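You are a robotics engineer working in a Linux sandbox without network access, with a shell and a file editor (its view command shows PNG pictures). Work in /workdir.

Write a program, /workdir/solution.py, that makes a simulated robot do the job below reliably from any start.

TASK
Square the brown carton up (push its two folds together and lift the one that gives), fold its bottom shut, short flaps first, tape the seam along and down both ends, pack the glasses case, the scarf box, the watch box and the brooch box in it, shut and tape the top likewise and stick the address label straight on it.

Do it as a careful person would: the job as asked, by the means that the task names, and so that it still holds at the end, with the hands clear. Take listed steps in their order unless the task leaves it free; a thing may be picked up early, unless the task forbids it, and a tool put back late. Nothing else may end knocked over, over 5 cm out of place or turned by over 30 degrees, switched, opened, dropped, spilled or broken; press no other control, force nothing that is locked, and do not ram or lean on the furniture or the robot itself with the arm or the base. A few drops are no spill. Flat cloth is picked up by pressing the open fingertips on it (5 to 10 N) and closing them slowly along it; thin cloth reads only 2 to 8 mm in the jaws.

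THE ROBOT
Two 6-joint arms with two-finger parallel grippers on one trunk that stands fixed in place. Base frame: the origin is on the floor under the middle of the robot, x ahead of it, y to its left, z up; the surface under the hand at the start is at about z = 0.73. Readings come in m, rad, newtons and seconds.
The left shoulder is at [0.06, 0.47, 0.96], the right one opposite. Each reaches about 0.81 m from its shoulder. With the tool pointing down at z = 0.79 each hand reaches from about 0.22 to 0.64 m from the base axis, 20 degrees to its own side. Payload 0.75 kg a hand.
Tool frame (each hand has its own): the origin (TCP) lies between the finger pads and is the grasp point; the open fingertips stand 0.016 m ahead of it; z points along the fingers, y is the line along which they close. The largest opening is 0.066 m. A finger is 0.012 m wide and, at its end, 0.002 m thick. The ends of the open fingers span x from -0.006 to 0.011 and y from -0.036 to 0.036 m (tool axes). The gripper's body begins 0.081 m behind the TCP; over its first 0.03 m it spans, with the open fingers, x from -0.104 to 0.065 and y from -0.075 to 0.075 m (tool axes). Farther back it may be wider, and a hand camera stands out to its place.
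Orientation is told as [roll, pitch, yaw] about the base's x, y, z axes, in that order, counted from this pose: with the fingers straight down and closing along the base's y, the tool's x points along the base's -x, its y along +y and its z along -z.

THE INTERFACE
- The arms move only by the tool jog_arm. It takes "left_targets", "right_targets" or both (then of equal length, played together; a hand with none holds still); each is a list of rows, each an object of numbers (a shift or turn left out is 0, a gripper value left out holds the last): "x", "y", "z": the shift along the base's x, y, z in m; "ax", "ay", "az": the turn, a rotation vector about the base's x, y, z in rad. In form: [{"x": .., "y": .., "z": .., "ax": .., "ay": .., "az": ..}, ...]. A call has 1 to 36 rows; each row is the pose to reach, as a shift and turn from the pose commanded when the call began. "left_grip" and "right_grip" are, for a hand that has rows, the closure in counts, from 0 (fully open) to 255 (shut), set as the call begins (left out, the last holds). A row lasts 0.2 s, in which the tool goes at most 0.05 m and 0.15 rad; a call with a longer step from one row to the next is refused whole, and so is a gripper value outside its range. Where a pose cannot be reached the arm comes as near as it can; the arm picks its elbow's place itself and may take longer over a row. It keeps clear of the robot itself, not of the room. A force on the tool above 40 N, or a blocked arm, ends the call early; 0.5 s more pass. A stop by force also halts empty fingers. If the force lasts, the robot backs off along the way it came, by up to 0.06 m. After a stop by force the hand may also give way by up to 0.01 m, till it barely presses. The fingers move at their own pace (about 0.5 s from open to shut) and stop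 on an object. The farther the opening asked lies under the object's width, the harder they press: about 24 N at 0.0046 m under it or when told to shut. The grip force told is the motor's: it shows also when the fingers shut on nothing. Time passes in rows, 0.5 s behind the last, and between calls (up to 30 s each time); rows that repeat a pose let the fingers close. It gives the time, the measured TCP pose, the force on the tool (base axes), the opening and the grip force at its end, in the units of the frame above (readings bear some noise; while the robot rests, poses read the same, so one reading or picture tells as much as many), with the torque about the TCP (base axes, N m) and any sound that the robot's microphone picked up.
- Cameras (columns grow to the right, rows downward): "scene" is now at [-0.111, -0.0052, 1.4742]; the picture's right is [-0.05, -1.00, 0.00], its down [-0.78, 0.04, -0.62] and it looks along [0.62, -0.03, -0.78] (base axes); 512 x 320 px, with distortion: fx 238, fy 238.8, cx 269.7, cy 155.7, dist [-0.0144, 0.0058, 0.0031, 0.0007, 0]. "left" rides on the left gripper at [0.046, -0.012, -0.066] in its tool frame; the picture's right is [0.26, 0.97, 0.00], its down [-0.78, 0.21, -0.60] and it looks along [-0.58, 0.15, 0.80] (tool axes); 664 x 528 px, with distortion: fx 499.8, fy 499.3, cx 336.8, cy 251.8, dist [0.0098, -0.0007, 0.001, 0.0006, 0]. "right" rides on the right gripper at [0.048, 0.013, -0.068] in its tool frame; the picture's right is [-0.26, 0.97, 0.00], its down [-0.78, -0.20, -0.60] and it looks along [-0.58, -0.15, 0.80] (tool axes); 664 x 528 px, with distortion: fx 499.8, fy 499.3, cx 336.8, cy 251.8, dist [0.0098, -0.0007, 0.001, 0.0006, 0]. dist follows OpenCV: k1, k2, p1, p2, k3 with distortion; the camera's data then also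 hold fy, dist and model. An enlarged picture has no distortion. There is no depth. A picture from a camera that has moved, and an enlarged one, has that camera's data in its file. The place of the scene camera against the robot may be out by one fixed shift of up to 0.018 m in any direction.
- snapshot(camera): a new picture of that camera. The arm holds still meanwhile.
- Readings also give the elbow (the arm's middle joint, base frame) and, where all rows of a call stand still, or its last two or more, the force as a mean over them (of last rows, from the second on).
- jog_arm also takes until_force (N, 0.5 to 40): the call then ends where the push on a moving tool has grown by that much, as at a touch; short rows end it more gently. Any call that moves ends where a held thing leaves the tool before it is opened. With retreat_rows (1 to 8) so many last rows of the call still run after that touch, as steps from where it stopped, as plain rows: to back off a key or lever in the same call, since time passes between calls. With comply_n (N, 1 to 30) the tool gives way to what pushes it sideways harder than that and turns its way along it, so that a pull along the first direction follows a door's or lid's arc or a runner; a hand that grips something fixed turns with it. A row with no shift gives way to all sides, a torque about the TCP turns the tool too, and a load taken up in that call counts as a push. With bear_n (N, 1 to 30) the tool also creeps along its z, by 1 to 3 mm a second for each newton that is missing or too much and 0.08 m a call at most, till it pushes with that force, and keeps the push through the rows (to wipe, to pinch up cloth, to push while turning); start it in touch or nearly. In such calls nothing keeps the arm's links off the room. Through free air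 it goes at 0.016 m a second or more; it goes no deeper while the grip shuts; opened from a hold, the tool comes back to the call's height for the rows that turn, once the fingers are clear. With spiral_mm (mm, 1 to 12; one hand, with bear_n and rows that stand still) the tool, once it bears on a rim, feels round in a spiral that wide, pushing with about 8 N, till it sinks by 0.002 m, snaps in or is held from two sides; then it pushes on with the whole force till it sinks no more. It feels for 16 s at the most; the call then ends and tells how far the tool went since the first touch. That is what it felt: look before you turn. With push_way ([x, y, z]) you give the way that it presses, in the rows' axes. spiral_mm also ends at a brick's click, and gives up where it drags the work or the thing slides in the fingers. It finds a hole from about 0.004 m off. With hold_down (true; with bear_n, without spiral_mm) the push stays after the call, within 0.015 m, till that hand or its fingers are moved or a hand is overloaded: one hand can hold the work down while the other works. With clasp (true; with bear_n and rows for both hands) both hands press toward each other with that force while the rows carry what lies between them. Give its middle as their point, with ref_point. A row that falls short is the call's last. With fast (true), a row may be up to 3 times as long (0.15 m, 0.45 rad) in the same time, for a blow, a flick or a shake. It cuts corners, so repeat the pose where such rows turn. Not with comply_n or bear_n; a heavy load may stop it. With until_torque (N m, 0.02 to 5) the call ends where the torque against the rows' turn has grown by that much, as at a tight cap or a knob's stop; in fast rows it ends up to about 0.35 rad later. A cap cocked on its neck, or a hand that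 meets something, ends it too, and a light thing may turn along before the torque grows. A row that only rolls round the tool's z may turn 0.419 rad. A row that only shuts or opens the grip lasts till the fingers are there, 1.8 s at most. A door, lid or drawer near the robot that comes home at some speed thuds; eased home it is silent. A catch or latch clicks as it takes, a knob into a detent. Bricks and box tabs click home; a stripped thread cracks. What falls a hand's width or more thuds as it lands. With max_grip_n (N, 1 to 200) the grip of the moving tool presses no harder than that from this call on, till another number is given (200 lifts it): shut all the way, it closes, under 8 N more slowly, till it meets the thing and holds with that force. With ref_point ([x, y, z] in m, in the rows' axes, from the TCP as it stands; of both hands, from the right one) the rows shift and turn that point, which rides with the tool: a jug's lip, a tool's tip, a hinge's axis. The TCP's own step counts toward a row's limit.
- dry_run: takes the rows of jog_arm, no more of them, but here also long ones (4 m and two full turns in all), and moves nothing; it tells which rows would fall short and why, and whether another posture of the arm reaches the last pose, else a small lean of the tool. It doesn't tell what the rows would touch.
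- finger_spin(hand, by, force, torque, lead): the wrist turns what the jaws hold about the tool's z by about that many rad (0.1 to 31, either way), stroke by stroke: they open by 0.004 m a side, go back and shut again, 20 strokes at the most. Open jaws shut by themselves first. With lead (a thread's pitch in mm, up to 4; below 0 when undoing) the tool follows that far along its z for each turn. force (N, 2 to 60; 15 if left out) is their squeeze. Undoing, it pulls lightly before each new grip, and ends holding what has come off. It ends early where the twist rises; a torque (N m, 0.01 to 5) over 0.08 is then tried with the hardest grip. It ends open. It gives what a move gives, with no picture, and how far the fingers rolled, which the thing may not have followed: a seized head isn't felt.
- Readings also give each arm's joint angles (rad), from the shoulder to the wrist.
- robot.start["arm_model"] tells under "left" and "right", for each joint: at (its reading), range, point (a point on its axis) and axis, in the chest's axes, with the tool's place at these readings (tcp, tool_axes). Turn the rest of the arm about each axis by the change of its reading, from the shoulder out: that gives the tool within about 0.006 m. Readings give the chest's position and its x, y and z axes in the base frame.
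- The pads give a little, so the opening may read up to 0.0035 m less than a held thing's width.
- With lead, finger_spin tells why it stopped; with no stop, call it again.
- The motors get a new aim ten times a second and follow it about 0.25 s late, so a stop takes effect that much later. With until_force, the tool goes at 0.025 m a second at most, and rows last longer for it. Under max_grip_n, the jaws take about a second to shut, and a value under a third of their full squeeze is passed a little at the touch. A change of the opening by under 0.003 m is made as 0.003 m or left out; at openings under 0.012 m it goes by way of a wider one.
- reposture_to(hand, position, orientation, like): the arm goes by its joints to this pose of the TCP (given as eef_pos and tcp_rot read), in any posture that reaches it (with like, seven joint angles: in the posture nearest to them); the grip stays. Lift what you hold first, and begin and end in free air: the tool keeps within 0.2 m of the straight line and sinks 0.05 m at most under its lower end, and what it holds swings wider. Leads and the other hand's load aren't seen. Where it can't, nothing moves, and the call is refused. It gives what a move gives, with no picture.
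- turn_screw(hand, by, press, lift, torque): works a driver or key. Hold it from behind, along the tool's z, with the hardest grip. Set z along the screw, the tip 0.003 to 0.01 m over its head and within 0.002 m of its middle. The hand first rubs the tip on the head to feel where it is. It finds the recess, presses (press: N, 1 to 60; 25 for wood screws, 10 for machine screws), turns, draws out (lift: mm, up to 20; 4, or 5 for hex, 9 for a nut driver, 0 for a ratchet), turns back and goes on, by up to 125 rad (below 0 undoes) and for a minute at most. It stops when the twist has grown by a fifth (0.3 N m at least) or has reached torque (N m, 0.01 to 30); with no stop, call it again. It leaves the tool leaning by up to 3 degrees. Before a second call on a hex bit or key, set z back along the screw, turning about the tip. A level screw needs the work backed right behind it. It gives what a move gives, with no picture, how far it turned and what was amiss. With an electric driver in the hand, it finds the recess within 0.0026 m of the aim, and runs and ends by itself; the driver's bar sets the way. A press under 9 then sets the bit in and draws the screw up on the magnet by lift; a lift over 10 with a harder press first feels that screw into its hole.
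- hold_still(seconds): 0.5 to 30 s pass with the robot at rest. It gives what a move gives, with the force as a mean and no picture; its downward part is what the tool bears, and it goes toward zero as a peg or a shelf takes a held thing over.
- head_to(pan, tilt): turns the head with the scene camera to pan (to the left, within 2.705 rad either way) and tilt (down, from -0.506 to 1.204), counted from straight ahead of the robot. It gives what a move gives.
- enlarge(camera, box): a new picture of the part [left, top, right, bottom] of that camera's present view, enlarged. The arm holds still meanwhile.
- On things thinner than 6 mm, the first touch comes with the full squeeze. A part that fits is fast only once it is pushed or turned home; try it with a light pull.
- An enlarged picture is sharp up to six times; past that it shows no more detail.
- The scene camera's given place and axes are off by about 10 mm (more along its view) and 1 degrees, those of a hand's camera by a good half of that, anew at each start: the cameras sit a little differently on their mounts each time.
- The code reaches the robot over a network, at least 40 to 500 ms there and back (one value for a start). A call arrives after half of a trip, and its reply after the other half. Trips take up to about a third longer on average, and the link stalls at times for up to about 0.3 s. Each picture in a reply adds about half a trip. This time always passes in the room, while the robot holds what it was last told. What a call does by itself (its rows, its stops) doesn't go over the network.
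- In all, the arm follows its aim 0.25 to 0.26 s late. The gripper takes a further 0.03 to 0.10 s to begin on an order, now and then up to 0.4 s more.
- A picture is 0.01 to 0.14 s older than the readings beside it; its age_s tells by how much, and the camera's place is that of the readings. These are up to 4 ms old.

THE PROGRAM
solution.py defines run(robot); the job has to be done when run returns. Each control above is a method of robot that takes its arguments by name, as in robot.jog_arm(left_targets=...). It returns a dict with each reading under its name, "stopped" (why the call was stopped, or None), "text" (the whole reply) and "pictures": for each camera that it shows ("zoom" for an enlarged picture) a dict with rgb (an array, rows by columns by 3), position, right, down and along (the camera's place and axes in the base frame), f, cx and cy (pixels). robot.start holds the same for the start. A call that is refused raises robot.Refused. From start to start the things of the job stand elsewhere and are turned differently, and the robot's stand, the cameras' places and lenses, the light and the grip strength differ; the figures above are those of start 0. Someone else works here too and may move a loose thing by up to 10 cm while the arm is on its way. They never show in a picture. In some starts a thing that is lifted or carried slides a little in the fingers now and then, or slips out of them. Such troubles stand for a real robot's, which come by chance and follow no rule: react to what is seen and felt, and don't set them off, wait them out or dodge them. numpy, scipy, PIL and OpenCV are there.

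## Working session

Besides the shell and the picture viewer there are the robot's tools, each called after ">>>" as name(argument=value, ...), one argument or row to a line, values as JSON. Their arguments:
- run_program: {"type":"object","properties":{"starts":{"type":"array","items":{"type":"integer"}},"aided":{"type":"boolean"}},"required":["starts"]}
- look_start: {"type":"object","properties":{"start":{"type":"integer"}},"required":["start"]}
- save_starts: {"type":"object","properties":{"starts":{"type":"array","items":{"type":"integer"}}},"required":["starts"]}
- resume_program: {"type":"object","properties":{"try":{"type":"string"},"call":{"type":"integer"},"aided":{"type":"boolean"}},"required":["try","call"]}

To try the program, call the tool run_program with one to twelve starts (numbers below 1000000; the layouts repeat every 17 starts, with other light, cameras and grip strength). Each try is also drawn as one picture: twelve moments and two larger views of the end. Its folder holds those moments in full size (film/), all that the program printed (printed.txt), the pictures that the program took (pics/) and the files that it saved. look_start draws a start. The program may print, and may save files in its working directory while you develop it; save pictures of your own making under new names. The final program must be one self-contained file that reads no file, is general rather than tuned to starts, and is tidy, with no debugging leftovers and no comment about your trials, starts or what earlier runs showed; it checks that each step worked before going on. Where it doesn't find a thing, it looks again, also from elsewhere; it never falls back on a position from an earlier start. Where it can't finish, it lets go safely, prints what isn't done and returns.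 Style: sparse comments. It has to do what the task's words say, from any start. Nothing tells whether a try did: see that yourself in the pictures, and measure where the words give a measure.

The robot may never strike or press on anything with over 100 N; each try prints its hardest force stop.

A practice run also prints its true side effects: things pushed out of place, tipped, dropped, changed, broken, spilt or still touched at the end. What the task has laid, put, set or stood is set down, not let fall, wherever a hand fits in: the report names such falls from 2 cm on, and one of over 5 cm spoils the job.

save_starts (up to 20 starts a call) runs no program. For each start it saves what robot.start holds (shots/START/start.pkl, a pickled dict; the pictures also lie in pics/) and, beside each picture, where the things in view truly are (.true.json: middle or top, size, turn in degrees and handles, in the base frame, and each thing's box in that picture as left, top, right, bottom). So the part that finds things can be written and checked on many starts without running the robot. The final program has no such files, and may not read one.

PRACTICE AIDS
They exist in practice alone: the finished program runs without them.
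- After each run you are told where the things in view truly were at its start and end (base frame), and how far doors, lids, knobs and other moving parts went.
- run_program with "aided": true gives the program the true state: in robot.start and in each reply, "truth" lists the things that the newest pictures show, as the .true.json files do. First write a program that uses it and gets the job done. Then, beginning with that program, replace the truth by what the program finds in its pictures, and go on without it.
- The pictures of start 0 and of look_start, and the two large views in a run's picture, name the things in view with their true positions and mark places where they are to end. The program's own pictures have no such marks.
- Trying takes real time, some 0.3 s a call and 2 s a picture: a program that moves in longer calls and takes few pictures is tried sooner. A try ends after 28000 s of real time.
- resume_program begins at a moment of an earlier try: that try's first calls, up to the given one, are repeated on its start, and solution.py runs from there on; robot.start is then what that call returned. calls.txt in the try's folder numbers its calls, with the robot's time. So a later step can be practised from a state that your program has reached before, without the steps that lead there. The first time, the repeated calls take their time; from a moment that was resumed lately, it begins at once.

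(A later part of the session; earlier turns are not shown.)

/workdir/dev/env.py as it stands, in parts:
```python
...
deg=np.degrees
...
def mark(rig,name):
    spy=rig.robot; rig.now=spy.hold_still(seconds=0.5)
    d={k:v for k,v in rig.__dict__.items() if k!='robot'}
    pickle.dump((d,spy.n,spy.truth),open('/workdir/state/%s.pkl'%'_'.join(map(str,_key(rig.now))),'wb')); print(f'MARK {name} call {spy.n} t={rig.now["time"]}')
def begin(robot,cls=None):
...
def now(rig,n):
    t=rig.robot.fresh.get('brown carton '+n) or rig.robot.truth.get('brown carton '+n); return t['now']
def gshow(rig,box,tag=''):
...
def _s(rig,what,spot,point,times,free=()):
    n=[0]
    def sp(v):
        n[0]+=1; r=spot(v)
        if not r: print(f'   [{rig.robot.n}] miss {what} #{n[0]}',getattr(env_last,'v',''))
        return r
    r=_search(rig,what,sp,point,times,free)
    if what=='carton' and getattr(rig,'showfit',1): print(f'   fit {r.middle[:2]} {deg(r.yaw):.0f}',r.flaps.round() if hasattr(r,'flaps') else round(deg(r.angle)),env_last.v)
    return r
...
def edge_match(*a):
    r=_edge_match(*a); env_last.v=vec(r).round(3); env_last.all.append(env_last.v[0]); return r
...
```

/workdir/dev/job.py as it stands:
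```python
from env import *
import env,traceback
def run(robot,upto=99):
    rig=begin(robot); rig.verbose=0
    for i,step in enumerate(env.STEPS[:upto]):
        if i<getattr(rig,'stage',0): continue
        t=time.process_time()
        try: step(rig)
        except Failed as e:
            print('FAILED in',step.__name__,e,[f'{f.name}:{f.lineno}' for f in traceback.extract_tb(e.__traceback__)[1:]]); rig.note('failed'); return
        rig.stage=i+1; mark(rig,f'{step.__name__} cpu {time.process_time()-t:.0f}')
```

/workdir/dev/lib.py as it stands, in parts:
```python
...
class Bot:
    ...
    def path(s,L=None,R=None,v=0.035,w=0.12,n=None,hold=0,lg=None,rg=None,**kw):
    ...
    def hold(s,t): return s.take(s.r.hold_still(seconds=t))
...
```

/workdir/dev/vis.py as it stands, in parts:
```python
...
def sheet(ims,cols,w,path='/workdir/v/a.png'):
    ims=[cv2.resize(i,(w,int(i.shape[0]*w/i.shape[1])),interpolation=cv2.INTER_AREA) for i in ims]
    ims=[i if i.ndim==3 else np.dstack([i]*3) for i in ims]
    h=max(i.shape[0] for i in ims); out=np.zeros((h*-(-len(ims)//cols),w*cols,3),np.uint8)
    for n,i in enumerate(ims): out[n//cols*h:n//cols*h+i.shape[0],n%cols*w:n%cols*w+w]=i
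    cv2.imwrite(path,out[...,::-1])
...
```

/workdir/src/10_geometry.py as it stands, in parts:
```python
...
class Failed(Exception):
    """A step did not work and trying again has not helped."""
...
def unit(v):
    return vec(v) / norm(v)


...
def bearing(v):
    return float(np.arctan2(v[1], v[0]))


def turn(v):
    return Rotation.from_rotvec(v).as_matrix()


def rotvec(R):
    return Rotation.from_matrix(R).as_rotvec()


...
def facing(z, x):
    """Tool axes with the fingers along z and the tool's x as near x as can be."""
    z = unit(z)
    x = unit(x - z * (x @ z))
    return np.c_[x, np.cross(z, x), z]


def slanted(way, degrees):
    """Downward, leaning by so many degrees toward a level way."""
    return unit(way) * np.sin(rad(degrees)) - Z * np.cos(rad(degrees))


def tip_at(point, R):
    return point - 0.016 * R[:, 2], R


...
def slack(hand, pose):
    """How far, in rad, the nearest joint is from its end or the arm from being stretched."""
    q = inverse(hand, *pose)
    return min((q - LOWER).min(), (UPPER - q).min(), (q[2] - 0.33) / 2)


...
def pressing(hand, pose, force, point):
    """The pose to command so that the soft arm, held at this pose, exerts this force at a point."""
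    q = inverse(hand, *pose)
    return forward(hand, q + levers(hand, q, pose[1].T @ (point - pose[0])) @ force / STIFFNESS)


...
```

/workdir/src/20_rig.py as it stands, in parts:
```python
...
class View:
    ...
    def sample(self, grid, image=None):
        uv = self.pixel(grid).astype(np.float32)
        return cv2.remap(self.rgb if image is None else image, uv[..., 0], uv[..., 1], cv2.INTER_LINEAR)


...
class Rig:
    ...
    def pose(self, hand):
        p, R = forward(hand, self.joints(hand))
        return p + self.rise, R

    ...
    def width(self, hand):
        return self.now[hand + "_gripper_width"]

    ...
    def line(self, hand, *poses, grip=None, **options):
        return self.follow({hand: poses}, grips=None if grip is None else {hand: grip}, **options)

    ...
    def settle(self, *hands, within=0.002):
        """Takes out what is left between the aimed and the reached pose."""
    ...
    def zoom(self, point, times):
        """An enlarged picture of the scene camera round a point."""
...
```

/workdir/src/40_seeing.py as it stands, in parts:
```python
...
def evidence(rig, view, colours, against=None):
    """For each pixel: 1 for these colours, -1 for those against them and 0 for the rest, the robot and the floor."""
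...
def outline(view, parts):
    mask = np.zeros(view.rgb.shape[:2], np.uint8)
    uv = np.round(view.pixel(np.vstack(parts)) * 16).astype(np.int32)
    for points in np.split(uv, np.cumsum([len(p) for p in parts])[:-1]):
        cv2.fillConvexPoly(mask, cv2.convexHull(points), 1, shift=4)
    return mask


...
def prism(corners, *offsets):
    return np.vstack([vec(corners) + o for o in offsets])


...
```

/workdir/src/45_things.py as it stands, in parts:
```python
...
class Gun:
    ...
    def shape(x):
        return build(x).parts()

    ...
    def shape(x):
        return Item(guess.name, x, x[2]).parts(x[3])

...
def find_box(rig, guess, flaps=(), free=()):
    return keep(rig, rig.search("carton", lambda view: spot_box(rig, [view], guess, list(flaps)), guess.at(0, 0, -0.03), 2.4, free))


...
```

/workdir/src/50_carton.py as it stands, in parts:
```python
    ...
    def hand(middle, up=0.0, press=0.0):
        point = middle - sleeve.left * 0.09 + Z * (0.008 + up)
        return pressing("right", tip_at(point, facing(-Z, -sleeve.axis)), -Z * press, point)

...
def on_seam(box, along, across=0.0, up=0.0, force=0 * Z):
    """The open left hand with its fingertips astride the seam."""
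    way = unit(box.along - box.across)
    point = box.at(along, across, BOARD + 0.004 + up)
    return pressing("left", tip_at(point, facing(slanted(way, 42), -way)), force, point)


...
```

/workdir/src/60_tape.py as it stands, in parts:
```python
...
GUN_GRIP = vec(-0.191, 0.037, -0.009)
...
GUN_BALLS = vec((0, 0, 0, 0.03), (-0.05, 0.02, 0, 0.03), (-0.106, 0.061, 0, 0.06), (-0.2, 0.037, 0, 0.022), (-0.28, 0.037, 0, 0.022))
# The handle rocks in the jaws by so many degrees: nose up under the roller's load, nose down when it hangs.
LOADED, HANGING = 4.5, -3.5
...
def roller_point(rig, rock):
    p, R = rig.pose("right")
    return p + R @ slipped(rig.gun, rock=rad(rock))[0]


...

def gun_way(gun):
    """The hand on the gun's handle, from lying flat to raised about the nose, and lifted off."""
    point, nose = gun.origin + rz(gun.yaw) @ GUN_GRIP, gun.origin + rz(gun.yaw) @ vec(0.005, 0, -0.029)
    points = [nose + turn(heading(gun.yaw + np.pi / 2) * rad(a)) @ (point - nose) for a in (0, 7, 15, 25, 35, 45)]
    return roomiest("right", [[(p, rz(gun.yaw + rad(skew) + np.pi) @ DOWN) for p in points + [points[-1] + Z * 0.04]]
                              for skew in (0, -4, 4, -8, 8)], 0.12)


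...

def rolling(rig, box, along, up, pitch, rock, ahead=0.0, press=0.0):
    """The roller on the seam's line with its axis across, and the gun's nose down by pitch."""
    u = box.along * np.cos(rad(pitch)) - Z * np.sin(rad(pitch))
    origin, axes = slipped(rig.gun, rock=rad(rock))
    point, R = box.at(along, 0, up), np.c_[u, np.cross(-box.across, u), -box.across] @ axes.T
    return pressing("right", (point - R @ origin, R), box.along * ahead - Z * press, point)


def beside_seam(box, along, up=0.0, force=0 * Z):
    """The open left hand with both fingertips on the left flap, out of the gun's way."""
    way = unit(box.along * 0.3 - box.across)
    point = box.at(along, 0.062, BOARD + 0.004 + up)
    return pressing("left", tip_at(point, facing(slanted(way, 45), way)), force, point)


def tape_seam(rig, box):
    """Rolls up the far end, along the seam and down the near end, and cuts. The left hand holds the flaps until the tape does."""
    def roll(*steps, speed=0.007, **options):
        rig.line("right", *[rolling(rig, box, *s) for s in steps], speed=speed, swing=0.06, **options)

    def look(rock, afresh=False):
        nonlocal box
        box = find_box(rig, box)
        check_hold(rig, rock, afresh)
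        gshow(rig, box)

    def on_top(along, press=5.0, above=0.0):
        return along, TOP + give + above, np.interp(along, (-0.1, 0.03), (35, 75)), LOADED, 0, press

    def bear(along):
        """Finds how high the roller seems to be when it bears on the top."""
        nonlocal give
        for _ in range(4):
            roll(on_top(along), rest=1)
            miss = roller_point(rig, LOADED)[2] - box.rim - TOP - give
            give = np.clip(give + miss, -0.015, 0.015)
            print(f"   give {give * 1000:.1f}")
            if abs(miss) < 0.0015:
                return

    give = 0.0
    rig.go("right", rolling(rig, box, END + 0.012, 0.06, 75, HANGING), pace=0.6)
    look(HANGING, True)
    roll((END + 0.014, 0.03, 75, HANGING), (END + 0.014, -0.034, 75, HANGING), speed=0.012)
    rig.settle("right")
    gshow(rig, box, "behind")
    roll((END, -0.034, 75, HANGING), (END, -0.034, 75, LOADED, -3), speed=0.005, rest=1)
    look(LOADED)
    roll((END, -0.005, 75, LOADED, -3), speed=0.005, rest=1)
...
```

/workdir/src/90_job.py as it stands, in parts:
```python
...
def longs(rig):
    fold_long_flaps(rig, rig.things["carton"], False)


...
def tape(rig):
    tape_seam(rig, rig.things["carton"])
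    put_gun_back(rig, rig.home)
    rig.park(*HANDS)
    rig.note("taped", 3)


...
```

View /workdir/v/a.png

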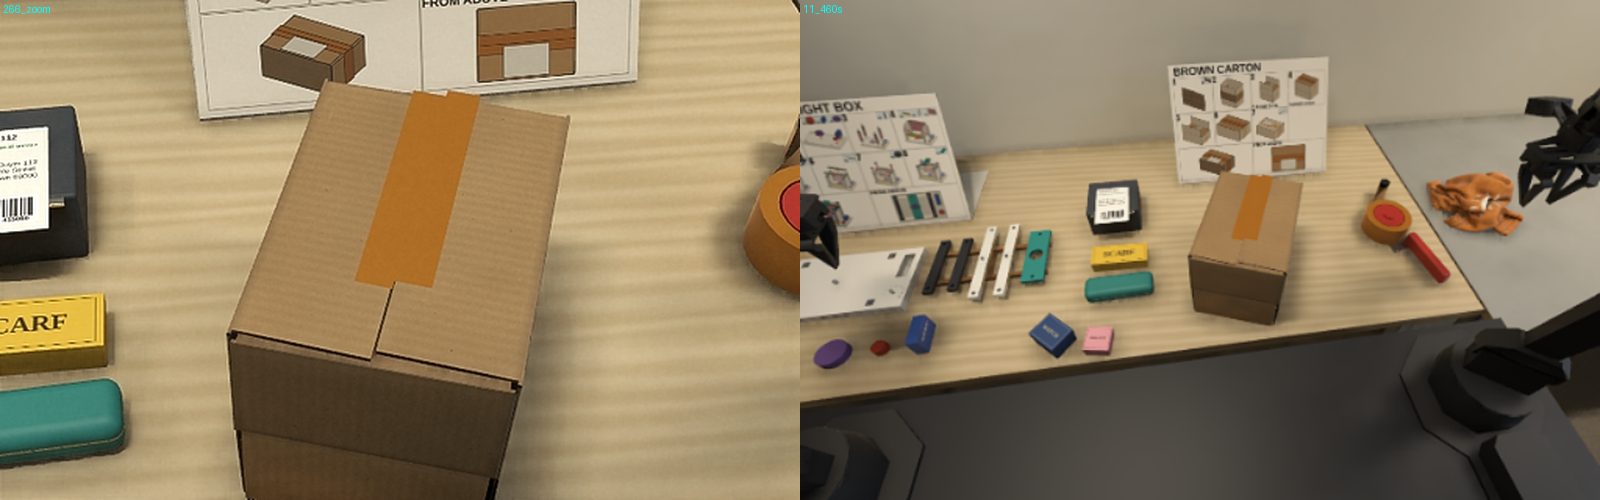

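```bash
cd /workdir
cat > dev/step.py <<'E'
import job
from env import *
def run(robot):
    rig=begin(robot); rig.verbose=0; rig.showfit=0
    if rig.stage<5: longs(rig)
    if rig.stage<6: gun(rig); rig.stage=6; mark(rig,'gun')
    box=rig.things['carton']; out=[]
    def shot(tag):
        p,R=rig.pose('right'); v=rig.zoom(p+R@(rig.gun[0]+rig.gun[1]@vec(-0.11,0.04,0)),3.6)
        out.append(dict(tag=tag,view=v,pose=(p,R),gun=rig.gun,truth=dict(rig.robot.fresh),box=box,tint=rig.table_tint,edge=rig.edge))
    shot('lifted')
    for al,up,pitch,yaw in ((0.1,0.1,30,0),(0.12,0.08,50,0),(0.14,0.08,75,0),(0.14,0.08,90,0),(0.1,0.12,60,35),(0.1,0.12,60,-25),(0.1,0.12,35,40),(0.1,0.12,35,-25)):
        b=Box(box.at(al,-0.03),box.yaw+rad(yaw),box.rim); pose=rolling(rig,b,0,up,pitch,0)
        if slack('right',pose)<0.02: print('no',pitch,yaw); continue
        try: rig.go('right',pose,pace=0.6)
        except Failed as e: print(e); continue
        shot(f'{pitch}_{yaw}')
    pickle.dump(out,open('/workdir/data/hold_%.0f.pkl'%rig.now['time'],'wb')); print(out[-1]['truth']['red tape gun'])
E
```

```text
(no output)
```

>>> resume_program(
  try="077_start1",
  call=135,
  aided=true,
)

```text
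start 1: the program ran to its end; ended at 344 s after 18 calls; force stops 0; side effects: carton back bottom is still touched; carton front bottom is still touched; tape gun is still touched; picture: runs/079_start1/film.png
truly, at the start (base frame, m): brown carton middle [0.437, -0.145, 0.732], turned -90.0 degrees; glasses case middle [0.403, 0.105, 0.748], turned -89.0 degrees; brown carton inside top [0.392, -0.145, 0.818], turned -90.0 degrees; scarf box middle [0.487, 0.105, 0.745], turned -92.0 degrees; watch box middle [0.303, 0.233, 0.75], turned -132.0 degrees; brooch box middle [0.282, 0.145, 0.744], turned -100.0 degrees; address label middle [0.6, 0.115, 0.805], turned -90.0 degrees; brown carton back bottom flap middle [0.343, -0.315, 0.742], turned to 0.0 degrees (shut 90.0, open 0.0); brown carton back wall middle [0.437, -0.315, 0.742], turned to 178.0 degrees (shut 90.0, open 0.0); brown carton front bottom flap middle [0.343, -0.145, 0.732], turned to 0.0 degrees (shut 90.0, open 0.0); brown carton left bottom flap middle [0.347, -0.11, 0.739], turned to 0.0 degrees (shut 90.0, open 0.0); brown carton left wall middle [0.437, -0.11, 0.739], turned to 2.0 degrees (shut 90.0, open 0.0); brown carton back top flap middle [0.531, -0.315, 0.742], turned to 0.0 degrees (shut 90.0, open 0.0); brown carton front top flap middle [0.531, -0.145, 0.732], turned to 0.0 degrees (shut 90.0, open 0.0); brown carton left top flap middle [0.527, -0.11, 0.739], turned to 0.0 degrees (shut 90.0, open 0.0); red tape gun middle [0.451, -0.566, 0.759], turned 10.0 degrees
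truly, at the end (base frame, m): brown carton middle [0.381, -0.26, 0.866], turned -23.0 degrees; glasses case middle [0.403, 0.105, 0.748], turned -89.0 degrees; brown carton inside top [0.414, -0.18, 0.911], turned -23.0 degrees; scarf box middle [0.487, 0.105, 0.745], turned -92.0 degrees; watch box middle [0.303, 0.233, 0.75], turned -132.0 degrees; brooch box middle [0.282, 0.145, 0.744], turned -100.0 degrees; address label middle [0.6, 0.115, 0.805], turned -90.0 degrees; brown carton left bottom flap middle [0.34, -0.146, 0.913], turned to 90.1 degrees (shut 90.0, open 0.0); brown carton back bottom flap middle [0.425, -0.137, 0.917], turned to 90.3 degrees (shut 90.0, open 0.0); brown carton front bottom flap middle [0.397, -0.22, 0.917], turned to 90.3 degrees (shut 90.0, open 0.0); red tape gun middle [0.43, -0.195, 1.165], turned -51.0 degrees; brown carton left wall middle [0.299, -0.131, 0.866], turned to 92.1 degrees (shut 90.0, open 0.0); brown carton left top flap middle [0.299, -0.131, 0.776], turned to 0.0 degrees (shut 90.0, open 0.0); label feeder middle [0.626, 0.115, 0.767], turned -90.0 degrees
truly, parts that move: brown carton back bottom flap turns from 90 (shut) to 0 (open) degrees: 0 at the start, 0 to 90.3 on the way, 90.3 at the end; brown carton back wall turns from 90 (shut) to 0 (open) degrees: 178 at the start, 87.9 to 178 on the way, 87.9 at the end; brown carton front bottom flap turns from 90 (shut) to 0 (open) degrees: 0 at the start, 0 to 90.3 on the way, 90.3 at the end; brown carton left bottom flap turns from 90 (shut) to 0 (open) degrees: 0 at the start, 0 to 90.1 on the way, 90.1 at the end; brown carton left wall turns from 90 (shut) to 0 (open) degrees: 2 at the start, 2 to 92.1 on the way, 92.1 at the end; brown carton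 back top flap turns from 90 (shut) to 0 (open) degrees: 0 at the start, 0 to 0 on the way, 0 at the end; brown carton front top flap turns from 90 (shut) to 0 (open) degrees: 0 at the start, 0 to 0 on the way, 0 at the end; brown carton left top flap turns from 90 (shut) to 0 (open) degrees: 0 at the start, 0 to 0 on the way, 0 at the end
resumed, mismatch 0.2
{'name': 'red tape gun', 'centre': [0.43, -0.195, 1.165], 'size': [0.307, 0.125, 0.058], 'yaw': -51.0, 'tilt': 84, 'foot_top_z': [1.023, 1.306], 'handles': [[0.373, -0.13, 1.204]]}
```

>>> resume_program(
  try="075_start7",
  call=119,
  aided=true,
)

```text
start 7: the program ran to its end; ended at 311 s after 42 calls; force stops 0; side effects: carton back bottom is still touched; carton front bottom is still touched; tape gun is still touched; picture: runs/080_start7/film.png
truly, at the start (base frame, m): glasses case middle [0.357, 0.092, 0.748], turned -89.0 degrees; brown carton inside top [0.258, -0.192, 0.818], turned -76.0 degrees; scarf box middle [0.433, 0.111, 0.745], turned -85.0 degrees; watch box middle [0.274, 0.158, 0.75], turned 4.0 degrees; brooch box middle [0.34, 0.301, 0.744], turned -82.0 degrees; address label middle [0.531, 0.078, 0.805], turned -76.0 degrees; brown carton left top flap middle [0.38, -0.126, 0.739], turned to 0.0 degrees (shut 90.0, open 0.0); brown carton front top flap middle [0.392, -0.159, 0.732], turned to 0.0 degrees (shut 90.0, open 0.0); brown carton left wall middle [0.293, -0.148, 0.739], turned to 2.0 degrees (shut 90.0, open 0.0); label feeder middle [0.556, 0.084, 0.767], turned -76.0 degrees; phone bridge middle [0.467, 0.295, 0.747], turned -90.0 degrees; brown carton back top flap middle [0.433, -0.324, 0.742], turned to 0.0 degrees (shut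 90.0, open 0.0); brown carton left bottom flap middle [0.205, -0.169, 0.739], turned to 0.0 degrees (shut 90.0, open 0.0); brown carton back wall middle [0.342, -0.347, 0.742], turned to 178.0 degrees (shut 90.0, open 0.0); brown carton front bottom flap middle [0.21, -0.204, 0.732], turned to 0.0 degrees (shut 90.0, open 0.0); light bar middle [0.467, 0.359, 0.752], turned 0.0 degrees
truly, at the end (base frame, m): brown carton middle [0.372, -0.254, 0.866], turned -24.0 degrees; glasses case middle [0.363, 0.098, 0.748], turned -84.0 degrees; brown carton inside top [0.407, -0.174, 0.911], turned -24.0 degrees; scarf box middle [0.433, 0.111, 0.745], turned -85.0 degrees; watch box middle [0.274, 0.158, 0.75], turned 4.0 degrees; brooch box middle [0.34, 0.301, 0.744], turned -82.0 degrees; address label middle [0.531, 0.078, 0.805], turned -76.0 degrees; brown carton left bottom flap middle [0.335, -0.143, 0.913], turned to 90.2 degrees (shut 90.0, open 0.0); brown carton back bottom flap middle [0.426, -0.135, 0.917], turned to 90.3 degrees (shut 90.0, open 0.0); brown carton front bottom flap middle [0.389, -0.214, 0.917], turned to 90.3 degrees (shut 90.0, open 0.0); red tape gun middle [0.426, -0.183, 1.163], turned -53.0 degrees; brown carton left wall middle [0.296, -0.126, 0.866], turned to 89.5 degrees (shut 90.0, open 0.0); brown carton back wall middle [0.443, -0.095, 0.866], turned to 90.5 degrees (shut 90.0, open 0.0); brown carton left top flap middle [0.296, -0.126, 0.776], turned to 0.6 degrees (shut 90.0, open 0.0); brown carton front top flap middle [0.373, -0.252, 0.773], turned to 2.6 degrees (shut 90.0, open 0.0); label feeder middle [0.556, 0.084, 0.767], turned -76.0 degrees
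truly, parts that move: brown carton left top flap turns from 90 (shut) to 0 (open) degrees: 0 at the start, 0 to 0.6 on the way, 0.6 at the end; brown carton front top flap turns from 90 (shut) to 0 (open) degrees: 0 at the start, 0 to 4.5 on the way, 2.6 at the end; brown carton left wall turns from 90 (shut) to 0 (open) degrees: 2 at the start, 2 to 135 on the way, 89.5 at the end; brown carton back top flap turns from 90 (shut) to 0 (open) degrees: 0 at the start, -2.7 to 0.4 on the way, -0.4 at the end; brown carton left bottom flap turns from 90 (shut) to 0 (open) degrees: 0 at the start, 0 to 147.8 on the way, 90.2 at the end; brown carton back wall turns from 90 (shut) to 0 (open) degrees: 178 at the start, 45 to 178 on the way, 90.5 at the end; brown carton front bottom flap turns from 90 (shut) to 0 (open) degrees: 0 at the start, -1 to 90.3 on the way, 90.3 at the end; brown carton back bottom flap turns from 90 (shut) to 0 (open) degrees: 0 at the start, 0 to 90.3 on the way, 90.3 at the end
resumed, mismatch 0.2
folded: c=[ 0.408 -0.177  0.866] long=[-0.91  0.41 -0.  ] up=[ 0.  0. -1.] wall 88 B 90 90 90 90 T ? -0 4 -3
held: c=[ 0.407 -0.176  0.866] long=[-0.92  0.4   0.  ] up=[-0.  0. -1.] wall 90 B 90 90 90 90 T 1 ? 4 -2
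MARK gun call 143 t=268.2
{'name': 'red tape gun', 'centre': [0.426, -0.183, 1.163], 'size': [0.307, 0.125, 0.058], 'yaw': -53.0, 'tilt': 88, 'foot_top_z': [1.023, 1.304], 'handles': [[0.374, -0.115, 1.203]]}
```

```bash
cd /workdir && ls data/hold*; cat > dev/t14.py <<'E'
from vis import *
ims=[]
for f in sorted(glob.glob('/workdir/data/hold_*.pkl')):
    for s in pickle.load(open(f,'rb')):
        g=s['truth'].get('red tape gun'); p,R=s['pose']; o,G=s['gun']; v=s['view']
        if g:
            d=unit(vec(g['centre'])-g['handles'][0]); A=Rotation.align_vectors([d,(R@G)[:,2]],[unit(vec(.0934,.017,0)),Z],[np.inf,1])[0].as_matrix()
            print(s['tag'],'yaw',g['yaw'],round(deg(bearing(A[:,0]))),'tilt',g['tilt'],round(deg(np.arccos(A[2,2]))),'rot',deg(rotvec((R@G).T@A)).round(1),'handle',((R@G).T@(g['handles'][0]-p-R@o)*1000).round(),g['foot_top_z'])
        im=v.rgb.copy()
        for part in (GUN_ROLL,GUN_HANDLE,GUN_ROLLER,GUN_HUB):
            cv2.drawContours(im,cv2.findContours(outline(v,[p+(o+part@G.T)@R.T]),cv2.RETR_LIST,cv2.CHAIN_APPROX_NONE)[0],-1,(0,255,0),1)
        cv2.putText(im,s['tag'],(5,20),0,.7,(0,255,255),2); w=im.shape[1]; ims.append(im[:,w//5:w-w//5])
sheet(ims,6,320)
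E
python dev/t14.py
```

```text
data/hold_311.pkl
data/hold_343.pkl
lifted yaw 21.0 21 tilt 47 48 rot [-0.6  3.5 -0.3] handle [-232.   41.    3.] [0.752, 1.027]
30_0 yaw -28.0 -27 tilt 88 89 rot [ 0.7 -3.6 -0.1] handle [-232.   36.    1.] [1.006, 1.268]
50_0 yaw -29.0 -28 tilt 87 89 rot [ 0.6 -3.4 -0.5] handle [-232.   35.    1.] [0.981, 1.299]
75_0 yaw -38.0 -38 tilt 86 87 rot [ 0.7 -4.1 -0.2] handle [-231.   34.    0.] [0.978, 1.309]
90_0 yaw -121.0 -116 tilt 86 87 rot [ 0.7 -3.8  0.1] handle [-230.   33.    1.] [0.981, 1.292]
60_35 yaw 4.0 5 tilt 87 88 rot [ 0.7 -3.8 -0.2] handle [-231.   34.   -2.] [1.016, 1.348]
60_-25 yaw -55.0 -55 tilt 87 88 rot [ 0.6 -3.5  0. ] handle [-231.   35.    3.] [1.02, 1.351]
35_40 yaw 12.0 12 tilt 88 90 rot [ 0.7 -3.7 -0.5] handle [-232.   36.   -3.] [1.02, 1.303]
35_-25 yaw -53.0 -53 tilt 88 89 rot [ 0.7 -3.7 -0.8] handle [-231.   37.    2.] [1.023, 1.304]
lifted yaw 11.0 11 tilt 42 43 rot [ 0.4 -2.2  1. ] handle [-227.   34.   10.] [0.765, 1.022]
30_0 yaw -25.0 -24 tilt 83 90 rot [ 0.4 -1.9  0.1] handle [-230.   39.   12.] [1.004, 1.268]
50_0 yaw -27.0 -25 tilt 84 89 rot [ 0.4 -2.2  0.3] handle [-230.   41.   12.] [0.981, 1.301]
75_0 yaw -34.0 -29 tilt 86 89 rot [ 0.4 -2.   0. ] handle [-229.   41.   13.] [0.977, 1.309]
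90_0 yaw -117.0 -104 tilt 87 88 rot [ 0.4 -2.   0.5] handle [-230.   42.   14.] [0.977, 1.288]
60_35 yaw 7.0 10 tilt 85 90 rot [ 0.4 -2.1  0.4] handle [-230.   39.   15.] [1.018, 1.35]
60_-25 yaw -53.0 -51 tilt 84 89 rot [ 0.4 -2.1  0.4] handle [-229.   41.   11.] [1.019, 1.352]
35_40 yaw 14.0 16 tilt 84 91 rot [ 0.3 -1.8  0.3] handle [-231.   39.   15.] [1.022, 1.306]
35_-25 yaw -51.0 -49 tilt 84 90 rot [ 0.3 -1.7  0.2] handle [-229.   40.   12.] [1.023, 1.306]
```

View /workdir/v/a.png

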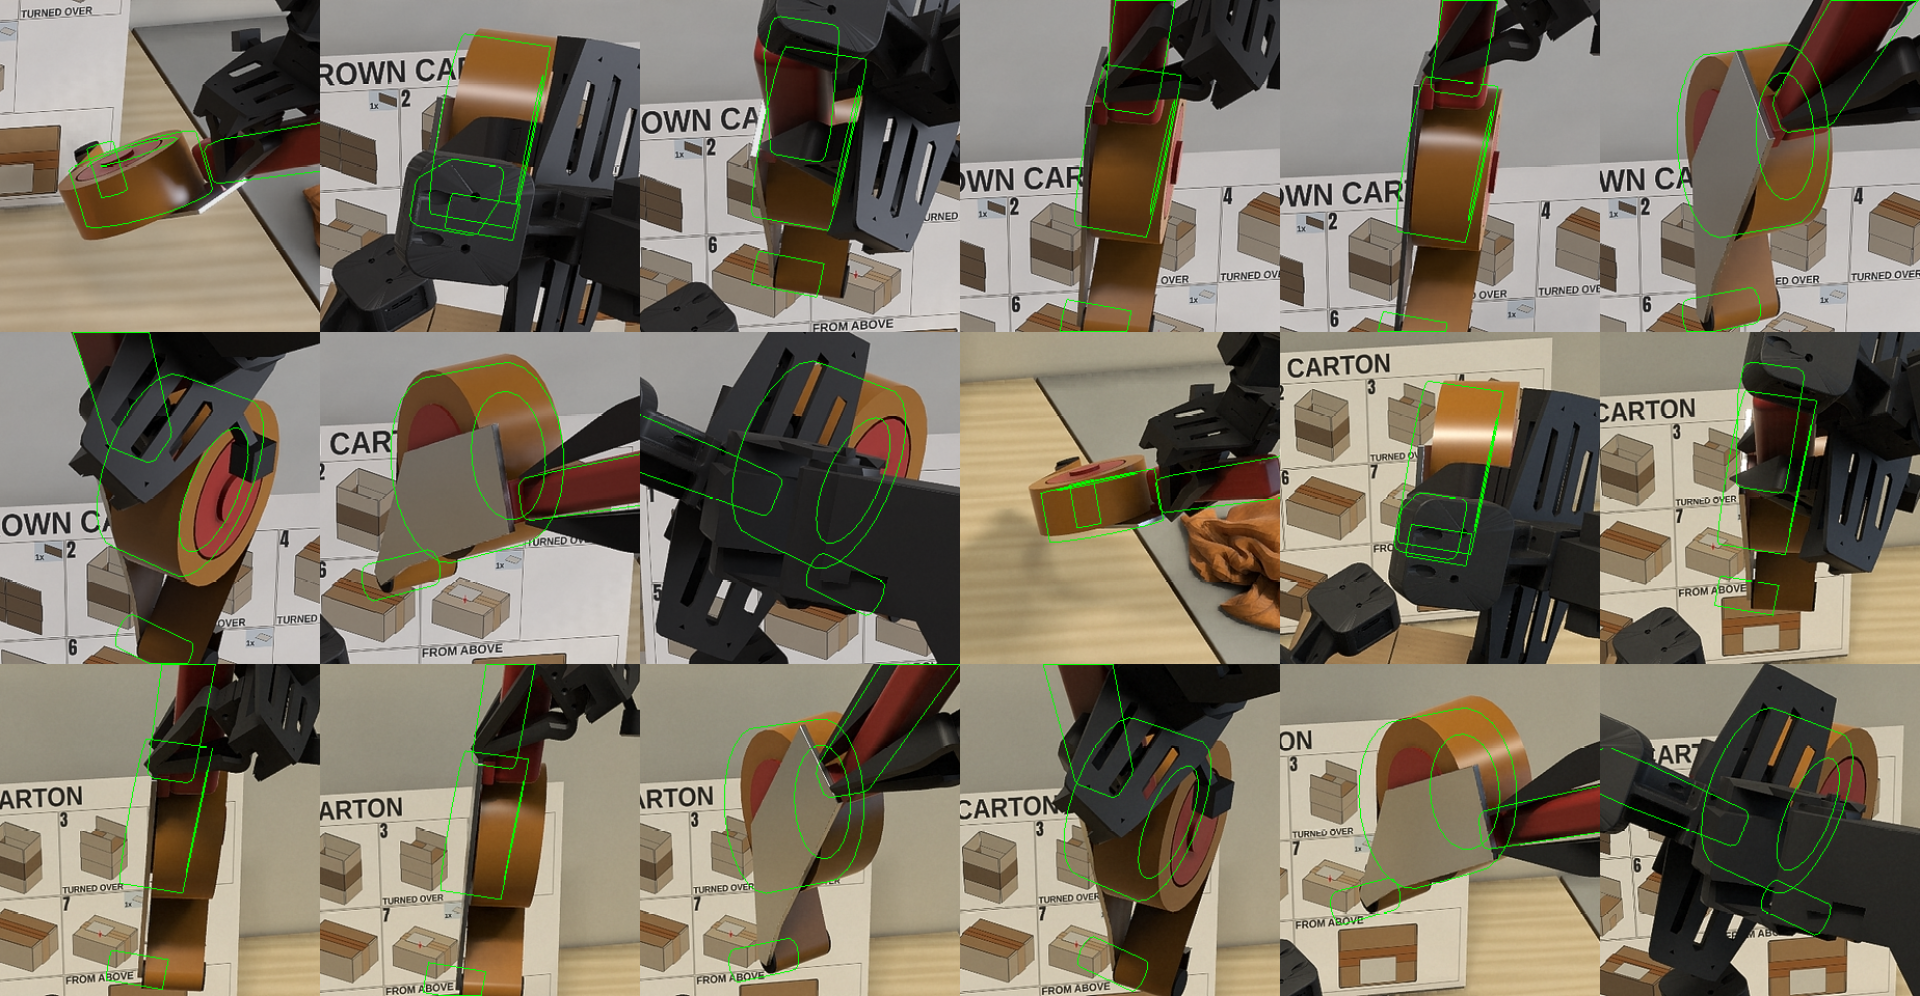

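```bash
cd /workdir && cat > dev/t15.py <<'E'
from vis import *
STRIP=np.vstack([GUN_ROLLER,prism([(-0.105,0.009,0)],Z*.024,-Z*.024)])
def slip(hold,x):
    o,G=hold; T=G@turn(x[:3]); return o+G@(GUN_GRIP+x[3:])-T@GUN_GRIP,T
ims=[]
for f in sorted(glob.glob('/workdir/data/hold_*.pkl')):
    S={s['tag']:s for s in pickle.load(open(f,'rb'))}
    r=Rig.__new__(Rig); r.table_tint=S['75_0']['tint']; r.edge=S['75_0']['edge']
    def layers(s):
        p,R=s['pose']
        def place(x,*parts):
            o,G=slip(s['gun'],x); return [p+(o+q@G.T)@R.T for q in parts]
        v=s['view']
        return [(v,evidence(r,v,['red','tape']),lambda x:place(x,GUN_ROLL,GUN_HANDLE,STRIP)),(v,evidence(r,v,['red']),lambda x:place(x,GUN_HUB,GUN_HANDLE))]
    def report(tag,x):
        s=S['50_0']; o,G=slip(s['gun'],x); p,R=s['pose']; g=s['truth']['red tape gun']; o0,G0=s['gun']
        d=unit(vec(g['centre'])-g['handles'][0]); A=Rotation.align_vectors([d,(R@G)[:,2]],[unit(vec(.0934,.017,0)),Z],[np.inf,1])[0].as_matrix()
        ro=vec(g['handles'][0])+A@vec(.231,-.037,0)
        print(f'{tag:22s}',deg(x[:3]).round(1),(x[3:]*1000).round(),'tilt',round(deg(np.arccos((R@G)[2,2]))),g['tilt'],'roller err',((R@G).T@(p+R@o-ro)*1000).round())
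    for tags in (('75_0',),('90_0',),('60_-25',),('75_0','60_-25'),('90_0','60_-25'),('75_0','60_-25','30_0')):
        L=[l for t in tags for l in layers(S[t])]; t=time.time()
        x=fit(L,np.zeros(6),(.07,.06,.04,.005,.003,.007),30,stay=30); report(' '.join(tags),x)
        if tags==('75_0','60_-25'):
            print(time.time()-t)
            for tg in ('75_0','60_-25','30_0','60_35'):
                v,fd,sh=layers(S[tg])[0]; im=v.rgb.copy(); o,G=slip(S[tg]['gun'],x); p,R=S[tg]['pose']; print(tg,vec(edge_match(v,fd,sh(x))).round(2),end=' ')
                for part in (GUN_ROLL,GUN_HANDLE,STRIP,GUN_HUB): cv2.drawContours(im,cv2.findContours(outline(v,[p+(o+part@G.T)@R.T]),cv2.RETR_LIST,cv2.CHAIN_APPROX_NONE)[0],-1,(0,255,0),1)
                w=im.shape[1]; ims.append(im[:,w//4:w-w//4])
            print()
sheet(ims,8,240)
E
python dev/t15.py
```

```text
75_0                   [-5.3 -3.3  0.8] [ 8. -1.  2.] tilt 85 87 roller err [10.  8. -6.]
90_0                   [-3.4 -3.4 -0.1] [ 9. -1.  2.] tilt 86 87 roller err [ 9.  3. -5.]
60_-25                 [-7.5 -0.7 -1.6] [ 4.  6. 13.] tilt 86 87 roller err [ 5.  6. -3.]
75_0 60_-25            [-5.5 -3.8 -0.9] [16.  9.  1.] tilt 85 87 roller err [16. 12. -5.]
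0.7880644798278809
75_0 [0.89 0.52] 60_-25 [0.82 0.38] 30_0 [0.75 0.46] 60_35 [0.62 0.63] 
90_0 60_-25            [-3.5 -3.7 -1.1] [13.  9.  1.] tilt 86 87 roller err [13. 10. -4.]
75_0 60_-25 30_0       [-1.9 -4.3 -0.1] [8. 2. 2.] tilt 86 87 roller err [ 9.  6. -0.]
75_0                   [-1.6 -3.5  2.4] [ 8.  0. 16.] tilt 87 84 roller err [8. 3. 4.]
90_0                   [ 0.1 -3.  -0.1] [ 8. -1. 16.] tilt 88 84 roller err [ 6. -6.  4.]
60_-25                 [-18.2   1.8  -0.9] [ 1.  6. 23.] tilt 80 84 roller err [  1.   3. -15.]
75_0 60_-25            [-8.2 -2.5 -0.7] [ 7.  8. 14.] tilt 83 84 roller err [ 5.  3. -4.]
0.8032877445220947
75_0 [0.95 0.52] 60_-25 [0.8  0.39] 30_0 [0.78 0.42] 60_35 [0.67 0.53] 
90_0 60_-25            [-5.9 -1.9 -0.2] [ 5.  6. 15.] tilt 85 84 roller err [ 3.  1. -4.]
75_0 60_-25 30_0       [-6.  -3.1  1.6] [ 7.  1. 15.] tilt 84 84 roller err [ 7.  2. -1.]
```

View /workdir/v/a.png

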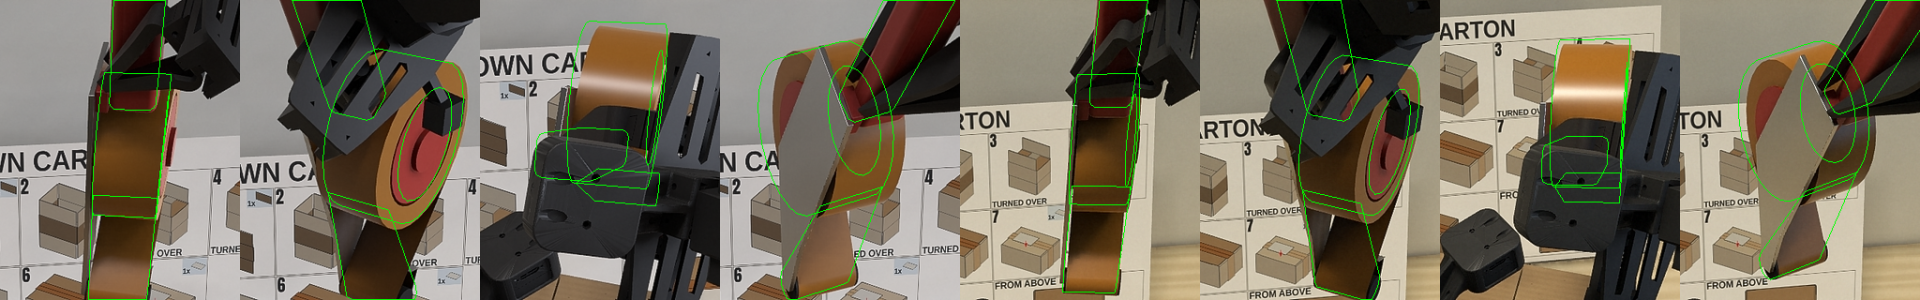

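```bash
cd /workdir && python - <<'E'
s=open('dev/t15.py').read()
a=s.index("    for tags in"); 
s=s[:a]+'''    for hub in (1,0):
      for tags in (('75_0','30_0'),('90_0','30_0'),('75_0','60_-25','30_0'),('30_0',)):
        L=[l for t in tags for l in layers(S[t])[:1+hub]]; f4=lambda y:vec(*y[:3],0,0,y[3])
        x=f4(fit([(v,fd,lambda y,sh=sh:sh(f4(y))) for v,fd,sh in L],np.zeros(4),(.07,.06,.03,.007),24,stay=30)); report(' '.join(tags)+f' {hub}',x)
'''
open('dev/t15.py','w').write(s)
E
python dev/t15.py
```

```text
75_0 30_0 1            [-1.2 -4.3  0.6] [0. 0. 2.] tilt 87 87 roller err [1. 6. 1.]
90_0 30_0 1            [-3.3 -3.5 -0. ] [0. 0. 1.] tilt 86 87 roller err [ 1.  5. -4.]
75_0 60_-25 30_0 1     [-1.9 -3.7  0.7] [0. 0. 5.] tilt 87 87 roller err [2. 6. 1.]
30_0 1                 [ 0.2 -1.   0.9] [0. 0. 6.] tilt 90 87 roller err [ 2.  7. -5.]
75_0 30_0 0            [-1.2 -4.   0.7] [0. 0. 2.] tilt 87 87 roller err [ 1.  6. -0.]
90_0 30_0 0            [-3.2 -3.3  0.2] [0. 0. 1.] tilt 86 87 roller err [ 1.  6. -5.]
75_0 60_-25 30_0 0     [-2.3 -4.2  0.7] [0. 0. 3.] tilt 86 87 roller err [1. 7. 1.]
30_0 0                 [ 0.2 -1.1  0.9] [0. 0. 6.] tilt 90 87 roller err [ 2.  7. -5.]
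75_0 30_0 1            [-1.6 -3.5  0.9] [ 0.  0. 15.] tilt 87 84 roller err [-1. -2.  4.]
90_0 30_0 1            [-0.  -2.9  1.2] [ 0.  0. 16.] tilt 88 84 roller err [-1. -2.  4.]
75_0 60_-25 30_0 1     [-6.  -3.3  1. ] [ 0.  0. 15.] tilt 84 84 roller err [-1. -1.  0.]
30_0 1                 [-3.5 -2.   1.1] [ 0.  0. 15.] tilt 87 84 roller err [-1. -1. -3.]
75_0 30_0 0            [-5.1 -3.1  0.9] [ 0.  0. 14.] tilt 85 84 roller err [-1. -1. -1.]
90_0 30_0 0            [-5.  -2.1  1. ] [ 0.  0. 15.] tilt 86 84 roller err [-1. -1. -3.]
75_0 60_-25 30_0 0     [-8.3 -2.5  0.9] [ 0.  0. 15.] tilt 83 84 roller err [-1. -0. -4.]
30_0 0                 [-3.8 -0.3  0.9] [ 0.  0. 15.] tilt 88 84 roller err [-1. -1. -7.]
```

```bash
cd /workdir && python - <<'E'
s=open('src/60_tape.py').read()
a=s.index('# The handle rocks'); b=s.index('def gun_way')
s=s[:a]+'''GUN_STRIP = np.vstack([GUN_ROLLER, prism([(-0.105, 0.009, 0)], Z * 0.024, -Z * 0.024)])
# The handle rocks in the jaws: the nose is up by so many degrees under a load from below, without one and under one from above.
LOADED, FREE, STUBBED = 3.5, 1, -3.5
END, TOP = LONG / 2 + BOARD + ROLLER, BOARD + ROLLER


def hold_gun(rig, origin, axes):
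    rig.gun = origin, axes
    rig.load["right"] = [np.c_[origin + GUN_BALLS[:, :3] @ axes.T, GUN_BALLS[:, 3]]]
    rig.weight["right"] = 3.0, origin + axes @ vec(-0.12, 0.05, 0)


def slipped(hold, roll=0.0, droop=0.0, aside=0.0, rock=0.0):
    """The gun's origin and axes in the hand after it has turned about the grip and slid."""
    origin, axes = hold
    turned = axes @ turn(vec(roll, droop, rad(rock)))
    return origin + axes @ (GUN_GRIP + Z * aside) - turned @ GUN_GRIP, turned


def roller_point(rig, rock):
    p, R = rig.pose("right")
    return p + R @ slipped(rig.gun, rock=rock)[0]


def gun_picture(rig, rock):
    """A layer that shows how the gun sits in the hand."""
    def shape(x):
        origin, axes = slipped(hold, *x, rock)
        return [p + (origin + part @ axes.T) @ R.T for part in (GUN_ROLL, GUN_HANDLE, GUN_STRIP)]

    if rig.width("right") < 0.012:
        raise Failed("the tape gun has left the hand")
    (p, R), hold = rig.pose("right"), rig.gun
    view = rig.zoom(p + R @ (hold[0] + hold[1] @ vec(-0.11, 0.04, 0)), 3.6)
    return view, evidence(rig, view, ["red", "tape"]), shape


def fit_hold(rig, layers, spread):
    for reach in (1, 3):
        x = fit(layers, np.zeros(3), vec(spread) * reach, 22, stay=60)
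        match, seen = edge_match(*layers[-1][:2], layers[-1][2](x)[:1])
        print(f"   hold {np.degrees(x[:2]).round(1)} {x[2] * 1000:.1f} match {match:.2f} {seen:.2f}")
        if match > 0.7 and seen > 0.15:
            hold_gun(rig, *slipped(rig.gun, *x))
            return True
    return False


'''+s[b:]
a=s.index('def rolling')
s=s[:a]+'''def beside_seam(box, along, up=0.0, force=0 * Z):
    """The open left hand with both fingertips on the left flap, out of the gun's way."""
    way = unit(box.along * 0.3 - box.across)
    point = box.at(along, 0.062, BOARD + 0.004 + up)
    return pressing("left", tip_at(point, facing(slanted(way, 45), way)), force, point)


class Taping:
    """Rolls tape up the far end, along the seam and down the near end. The left hand holds the flaps until the tape does."""

    def __init__(self, rig, box):
        self.rig, self.box, self.give, self.aside, self.force = rig, box, 0.0, 0.0, 1.0
        self.astride, self.far_done = True, False

    def pose(self, along, up, pitch, rock=FREE, ahead=0.0, press=0.0):
        """The roller on the seam's line with its axis across, and the gun's nose down by pitch."""
        box = self.box
        u = box.along * np.cos(rad(pitch)) - Z * np.sin(rad(pitch))
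        origin, axes = slipped(self.rig.gun, rock=rock)
        point, R = box.at(along, self.aside, up), np.c_[u, np.cross(-box.across, u), -box.across] @ axes.T
        return pressing("right", (point - R @ origin, R), (box.along * ahead - Z * press) * self.force, point)

    def roll(self, *steps, speed=0.006, **options):
        """Tells whether tape was heard to unroll."""
        before = self.rig.rips
        self.rig.line("right", *[self.pose(*s) for s in steps], speed=speed, swing=0.06, **options)
        return self.rig.rips > before

    def on_top(self, along, press=5.0, above=0.0):
        return along, TOP + self.give + above, np.interp(along, (-0.11, 0), (38, 75)), LOADED, 0, press

    def look(self, rock):
        self.box = find_box(self.rig, self.box)
        fit_hold(self.rig, [gun_picture(self.rig, rock)], (0.002, 0.015, 0.0003))
        gshow(self.rig, self.box)

    def arrive(self):
        for along in (0.12, 0.1, 0.13):
            layers = []
            for pitch in (30, 75):
                self.rig.go("right", self.pose(along, 0.09, pitch), pace=0.6)
                layers.append(gun_picture(self.rig, FREE))
            if fit_hold(self.rig, layers, (0.07, 0.06, 0.007)):
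                self.box = find_box(self.rig, self.box)
                return
        raise Failed("the tape gun is not seen in the hand")

    def far_end(self):
        aside = self.aside
        self.roll((END + 0.016, 0.04, 75), speed=0.012)
        for shift in (0, 0.006, -0.006):
            self.aside = aside + shift
            self.roll((END + 0.016, -0.032, 75), speed=0.012)
            self.rig.settle("right")
            gshow(self.rig, self.box, "behind")
            heard = self.roll((END, -0.032, 75), (END, -0.032, 75, LOADED, -3), speed=0.005, rest=1)
            gshow(self.rig, self.box, "on")
            self.far_done = self.roll((END, -0.012, 75, LOADED, -3.5), speed=0.005, rest=1) or heard
            gshow(self.rig, self.box, "up")
            if self.far_done:
                break
            self.roll((END, -0.012, 75), (END + 0.016, -0.012, 75))
        self.aside = aside
        self.roll((END, 0.008, 75, LOADED, -1.5), (END - 0.004, TOP + 0.005, 75, LOADED), speed=0.005)

    def bear(self, along):
        """Finds how high the roller seems to be when it bears on the top."""
        for _ in range(4):
            self.roll(self.on_top(along), rest=1)
            miss = roller_point(self.rig, LOADED)[2] - self.box.rim - TOP - self.give
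            self.give = np.clip(self.give + miss, -0.015, 0.015)
            print(f"   give {self.give * 1000:.1f}")
            if abs(miss) < 0.0015:
                return

    def make_way(self):
        rig, box = self.rig, self.box
        rig.line("left", on_seam(box, HOLD), on_seam(box, HOLD - 0.01, 0.02, 0.03), on_seam(box, HOLD - 0.03, 0.1, 0.05), speed=0.02)
        rig.go("left", beside_seam(box, 0, 0.04))
        rig.settle("left")
        rig.line("left", beside_seam(box, 0), beside_seam(box, 0, force=-Z * 9), speed=0.01)
        self.astride = False

    def seam(self):
        """Tells whether it got to the end. The roller is eased and set right wherever it has run off the line."""
        stops, rips = (0.112, 0.07, 0.03, -0.015, -0.06, -0.108), self.rig.rips
        self.roll(self.on_top(stops[0], 0, 0.005))
        self.bear(stops[0])
        for here, there in zip(stops, stops[1:]):
            self.look(LOADED)
            if abs((roller_point(self.rig, LOADED) - self.box.middle) @ self.box.across - self.aside) > 0.003:
                self.roll(self.on_top(here, 0), self.on_top(here, 0, 0.003), rest=1)
                self.rig.settle("right")
            if self.astride and there < 0:
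                if self.rig.rips < rips + 2:
                    self.roll(self.on_top(here, 0), self.on_top(here, 0, 0.08))
                    return False
                self.roll(self.on_top(here))
                self.make_way()
            self.roll(self.on_top(here), self.on_top((here + there) / 2), self.on_top(there))
            self.bear(there)
        return True

    def near_end(self):
        """The roller runs off the edge under its load, is pushed against the wall and rolled down it. Then the blade cuts."""
        self.look(LOADED)
        self.roll(self.on_top(-0.132, 4), (-END - 0.014, -0.008, 33), rest=1)
        gshow(self.rig, self.box, "off")
        aside = self.aside
        for shift in (0, 0.006, -0.006):
            self.aside = aside + shift
            self.roll((-END - 0.014, -0.02, 30))
            self.rig.settle("right")
            gshow(self.rig, self.box, "before")
            heard = self.roll((-END, -0.02, 30), (-END, -0.016, 30, STUBBED, 4), speed=0.005, rest=1)
            gshow(self.rig, self.box, "on")
            if self.roll((-END, -0.04, 30, STUBBED, 4, 0.5), speed=0.005) or heard:
                break
            self.roll((-END, -0.04, 30, STUBBED), (-END - 0.014, -0.04, 30))
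        gshow(self.rig, self.box, "down")
        self.aside = aside
        self.roll((-END, -0.04, 50, STUBBED, 4, 0.5))
        self.roll((-END - 0.04, -0.03, 50), (-END - 0.05, 0.06, 50), speed=0.015)

    def strip(self):
        self.arrive()
        if not self.far_done:
            self.far_end()
        if self.seam():
            self.near_end()


def bare_spots(rig, box):
    """How many stretches of the seam and of the near end show no tape."""
    view = rig.zoom(box.at(-0.02, 0), 3.2)
    found = evidence(rig, view, ["tape"], ["carton", "table"])
    steps = np.linspace(-1, 1, 5)
    cells = [[box.at(middle + 0.005 * a, 0.012 * b, BOARD) for a in steps for b in steps] for middle in np.linspace(-0.108, 0.108, 10)]
    cells.append([box.at(-LONG / 2 - BOARD, 0.012 * b, -0.025 + 0.01 * a) for a in steps for b in steps])
    shares = view.sample(vec(cells), found).mean(1)
    print("   cells", shares.round(1))
    return int((shares < 0.2).sum())


def tape_seam(rig, box, home):
    taping = Taping(rig, box)
    for taping.aside, taping.force in ((0, 1), (0, 1.3), (0.005, 1.3), (-0.005, 1.3)):
        taping.strip()
        rig.go("right", gun_way(home)[-1], pace=0.6)
        box = taping.box = find_box(rig, taping.box)
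        if not taping.astride and not bare_spots(rig, box) and taping.far_done:
            rig.line("left", beside_seam(box, 0), beside_seam(box, 0, 0.05))
            return box
    raise Failed("the tape does not cover the seam and both ends")
'''
s=s.replace("slipped(rig.gun, rock=rad(rock))","slipped(rig.gun, rock=rock)")
open('src/60_tape.py','w').write(s)
s=open('src/90_job.py').read()
s=s.replace('tape_seam(rig, rig.things["carton"])','tape_seam(rig, rig.things["carton"], rig.home)')
open('src/90_job.py','w').write(s)
open('dev/step.py','w').write('import job\ndef run(robot): job.run(robot,7)\n')
s=open('dev/env.py').read()
s=s.replace("if what=='carton' and getattr(rig,'showfit',1)","if what=='carton' and getattr(rig,'showfit',1) and not rig.gun")
open('dev/env.py','w').write(s)
s=open('dev/job.py').read()
s=s.replace("rig.verbose=0","rig.verbose=0; rig.showfit=1")
open('dev/job.py','w').write(s)
E
grep -n "143" runs/080_start7/calls.txt; python -c "import sys; sys.path.insert(0,'dev'); import env"
```

```text
143:143 268.2 s hold_still
```

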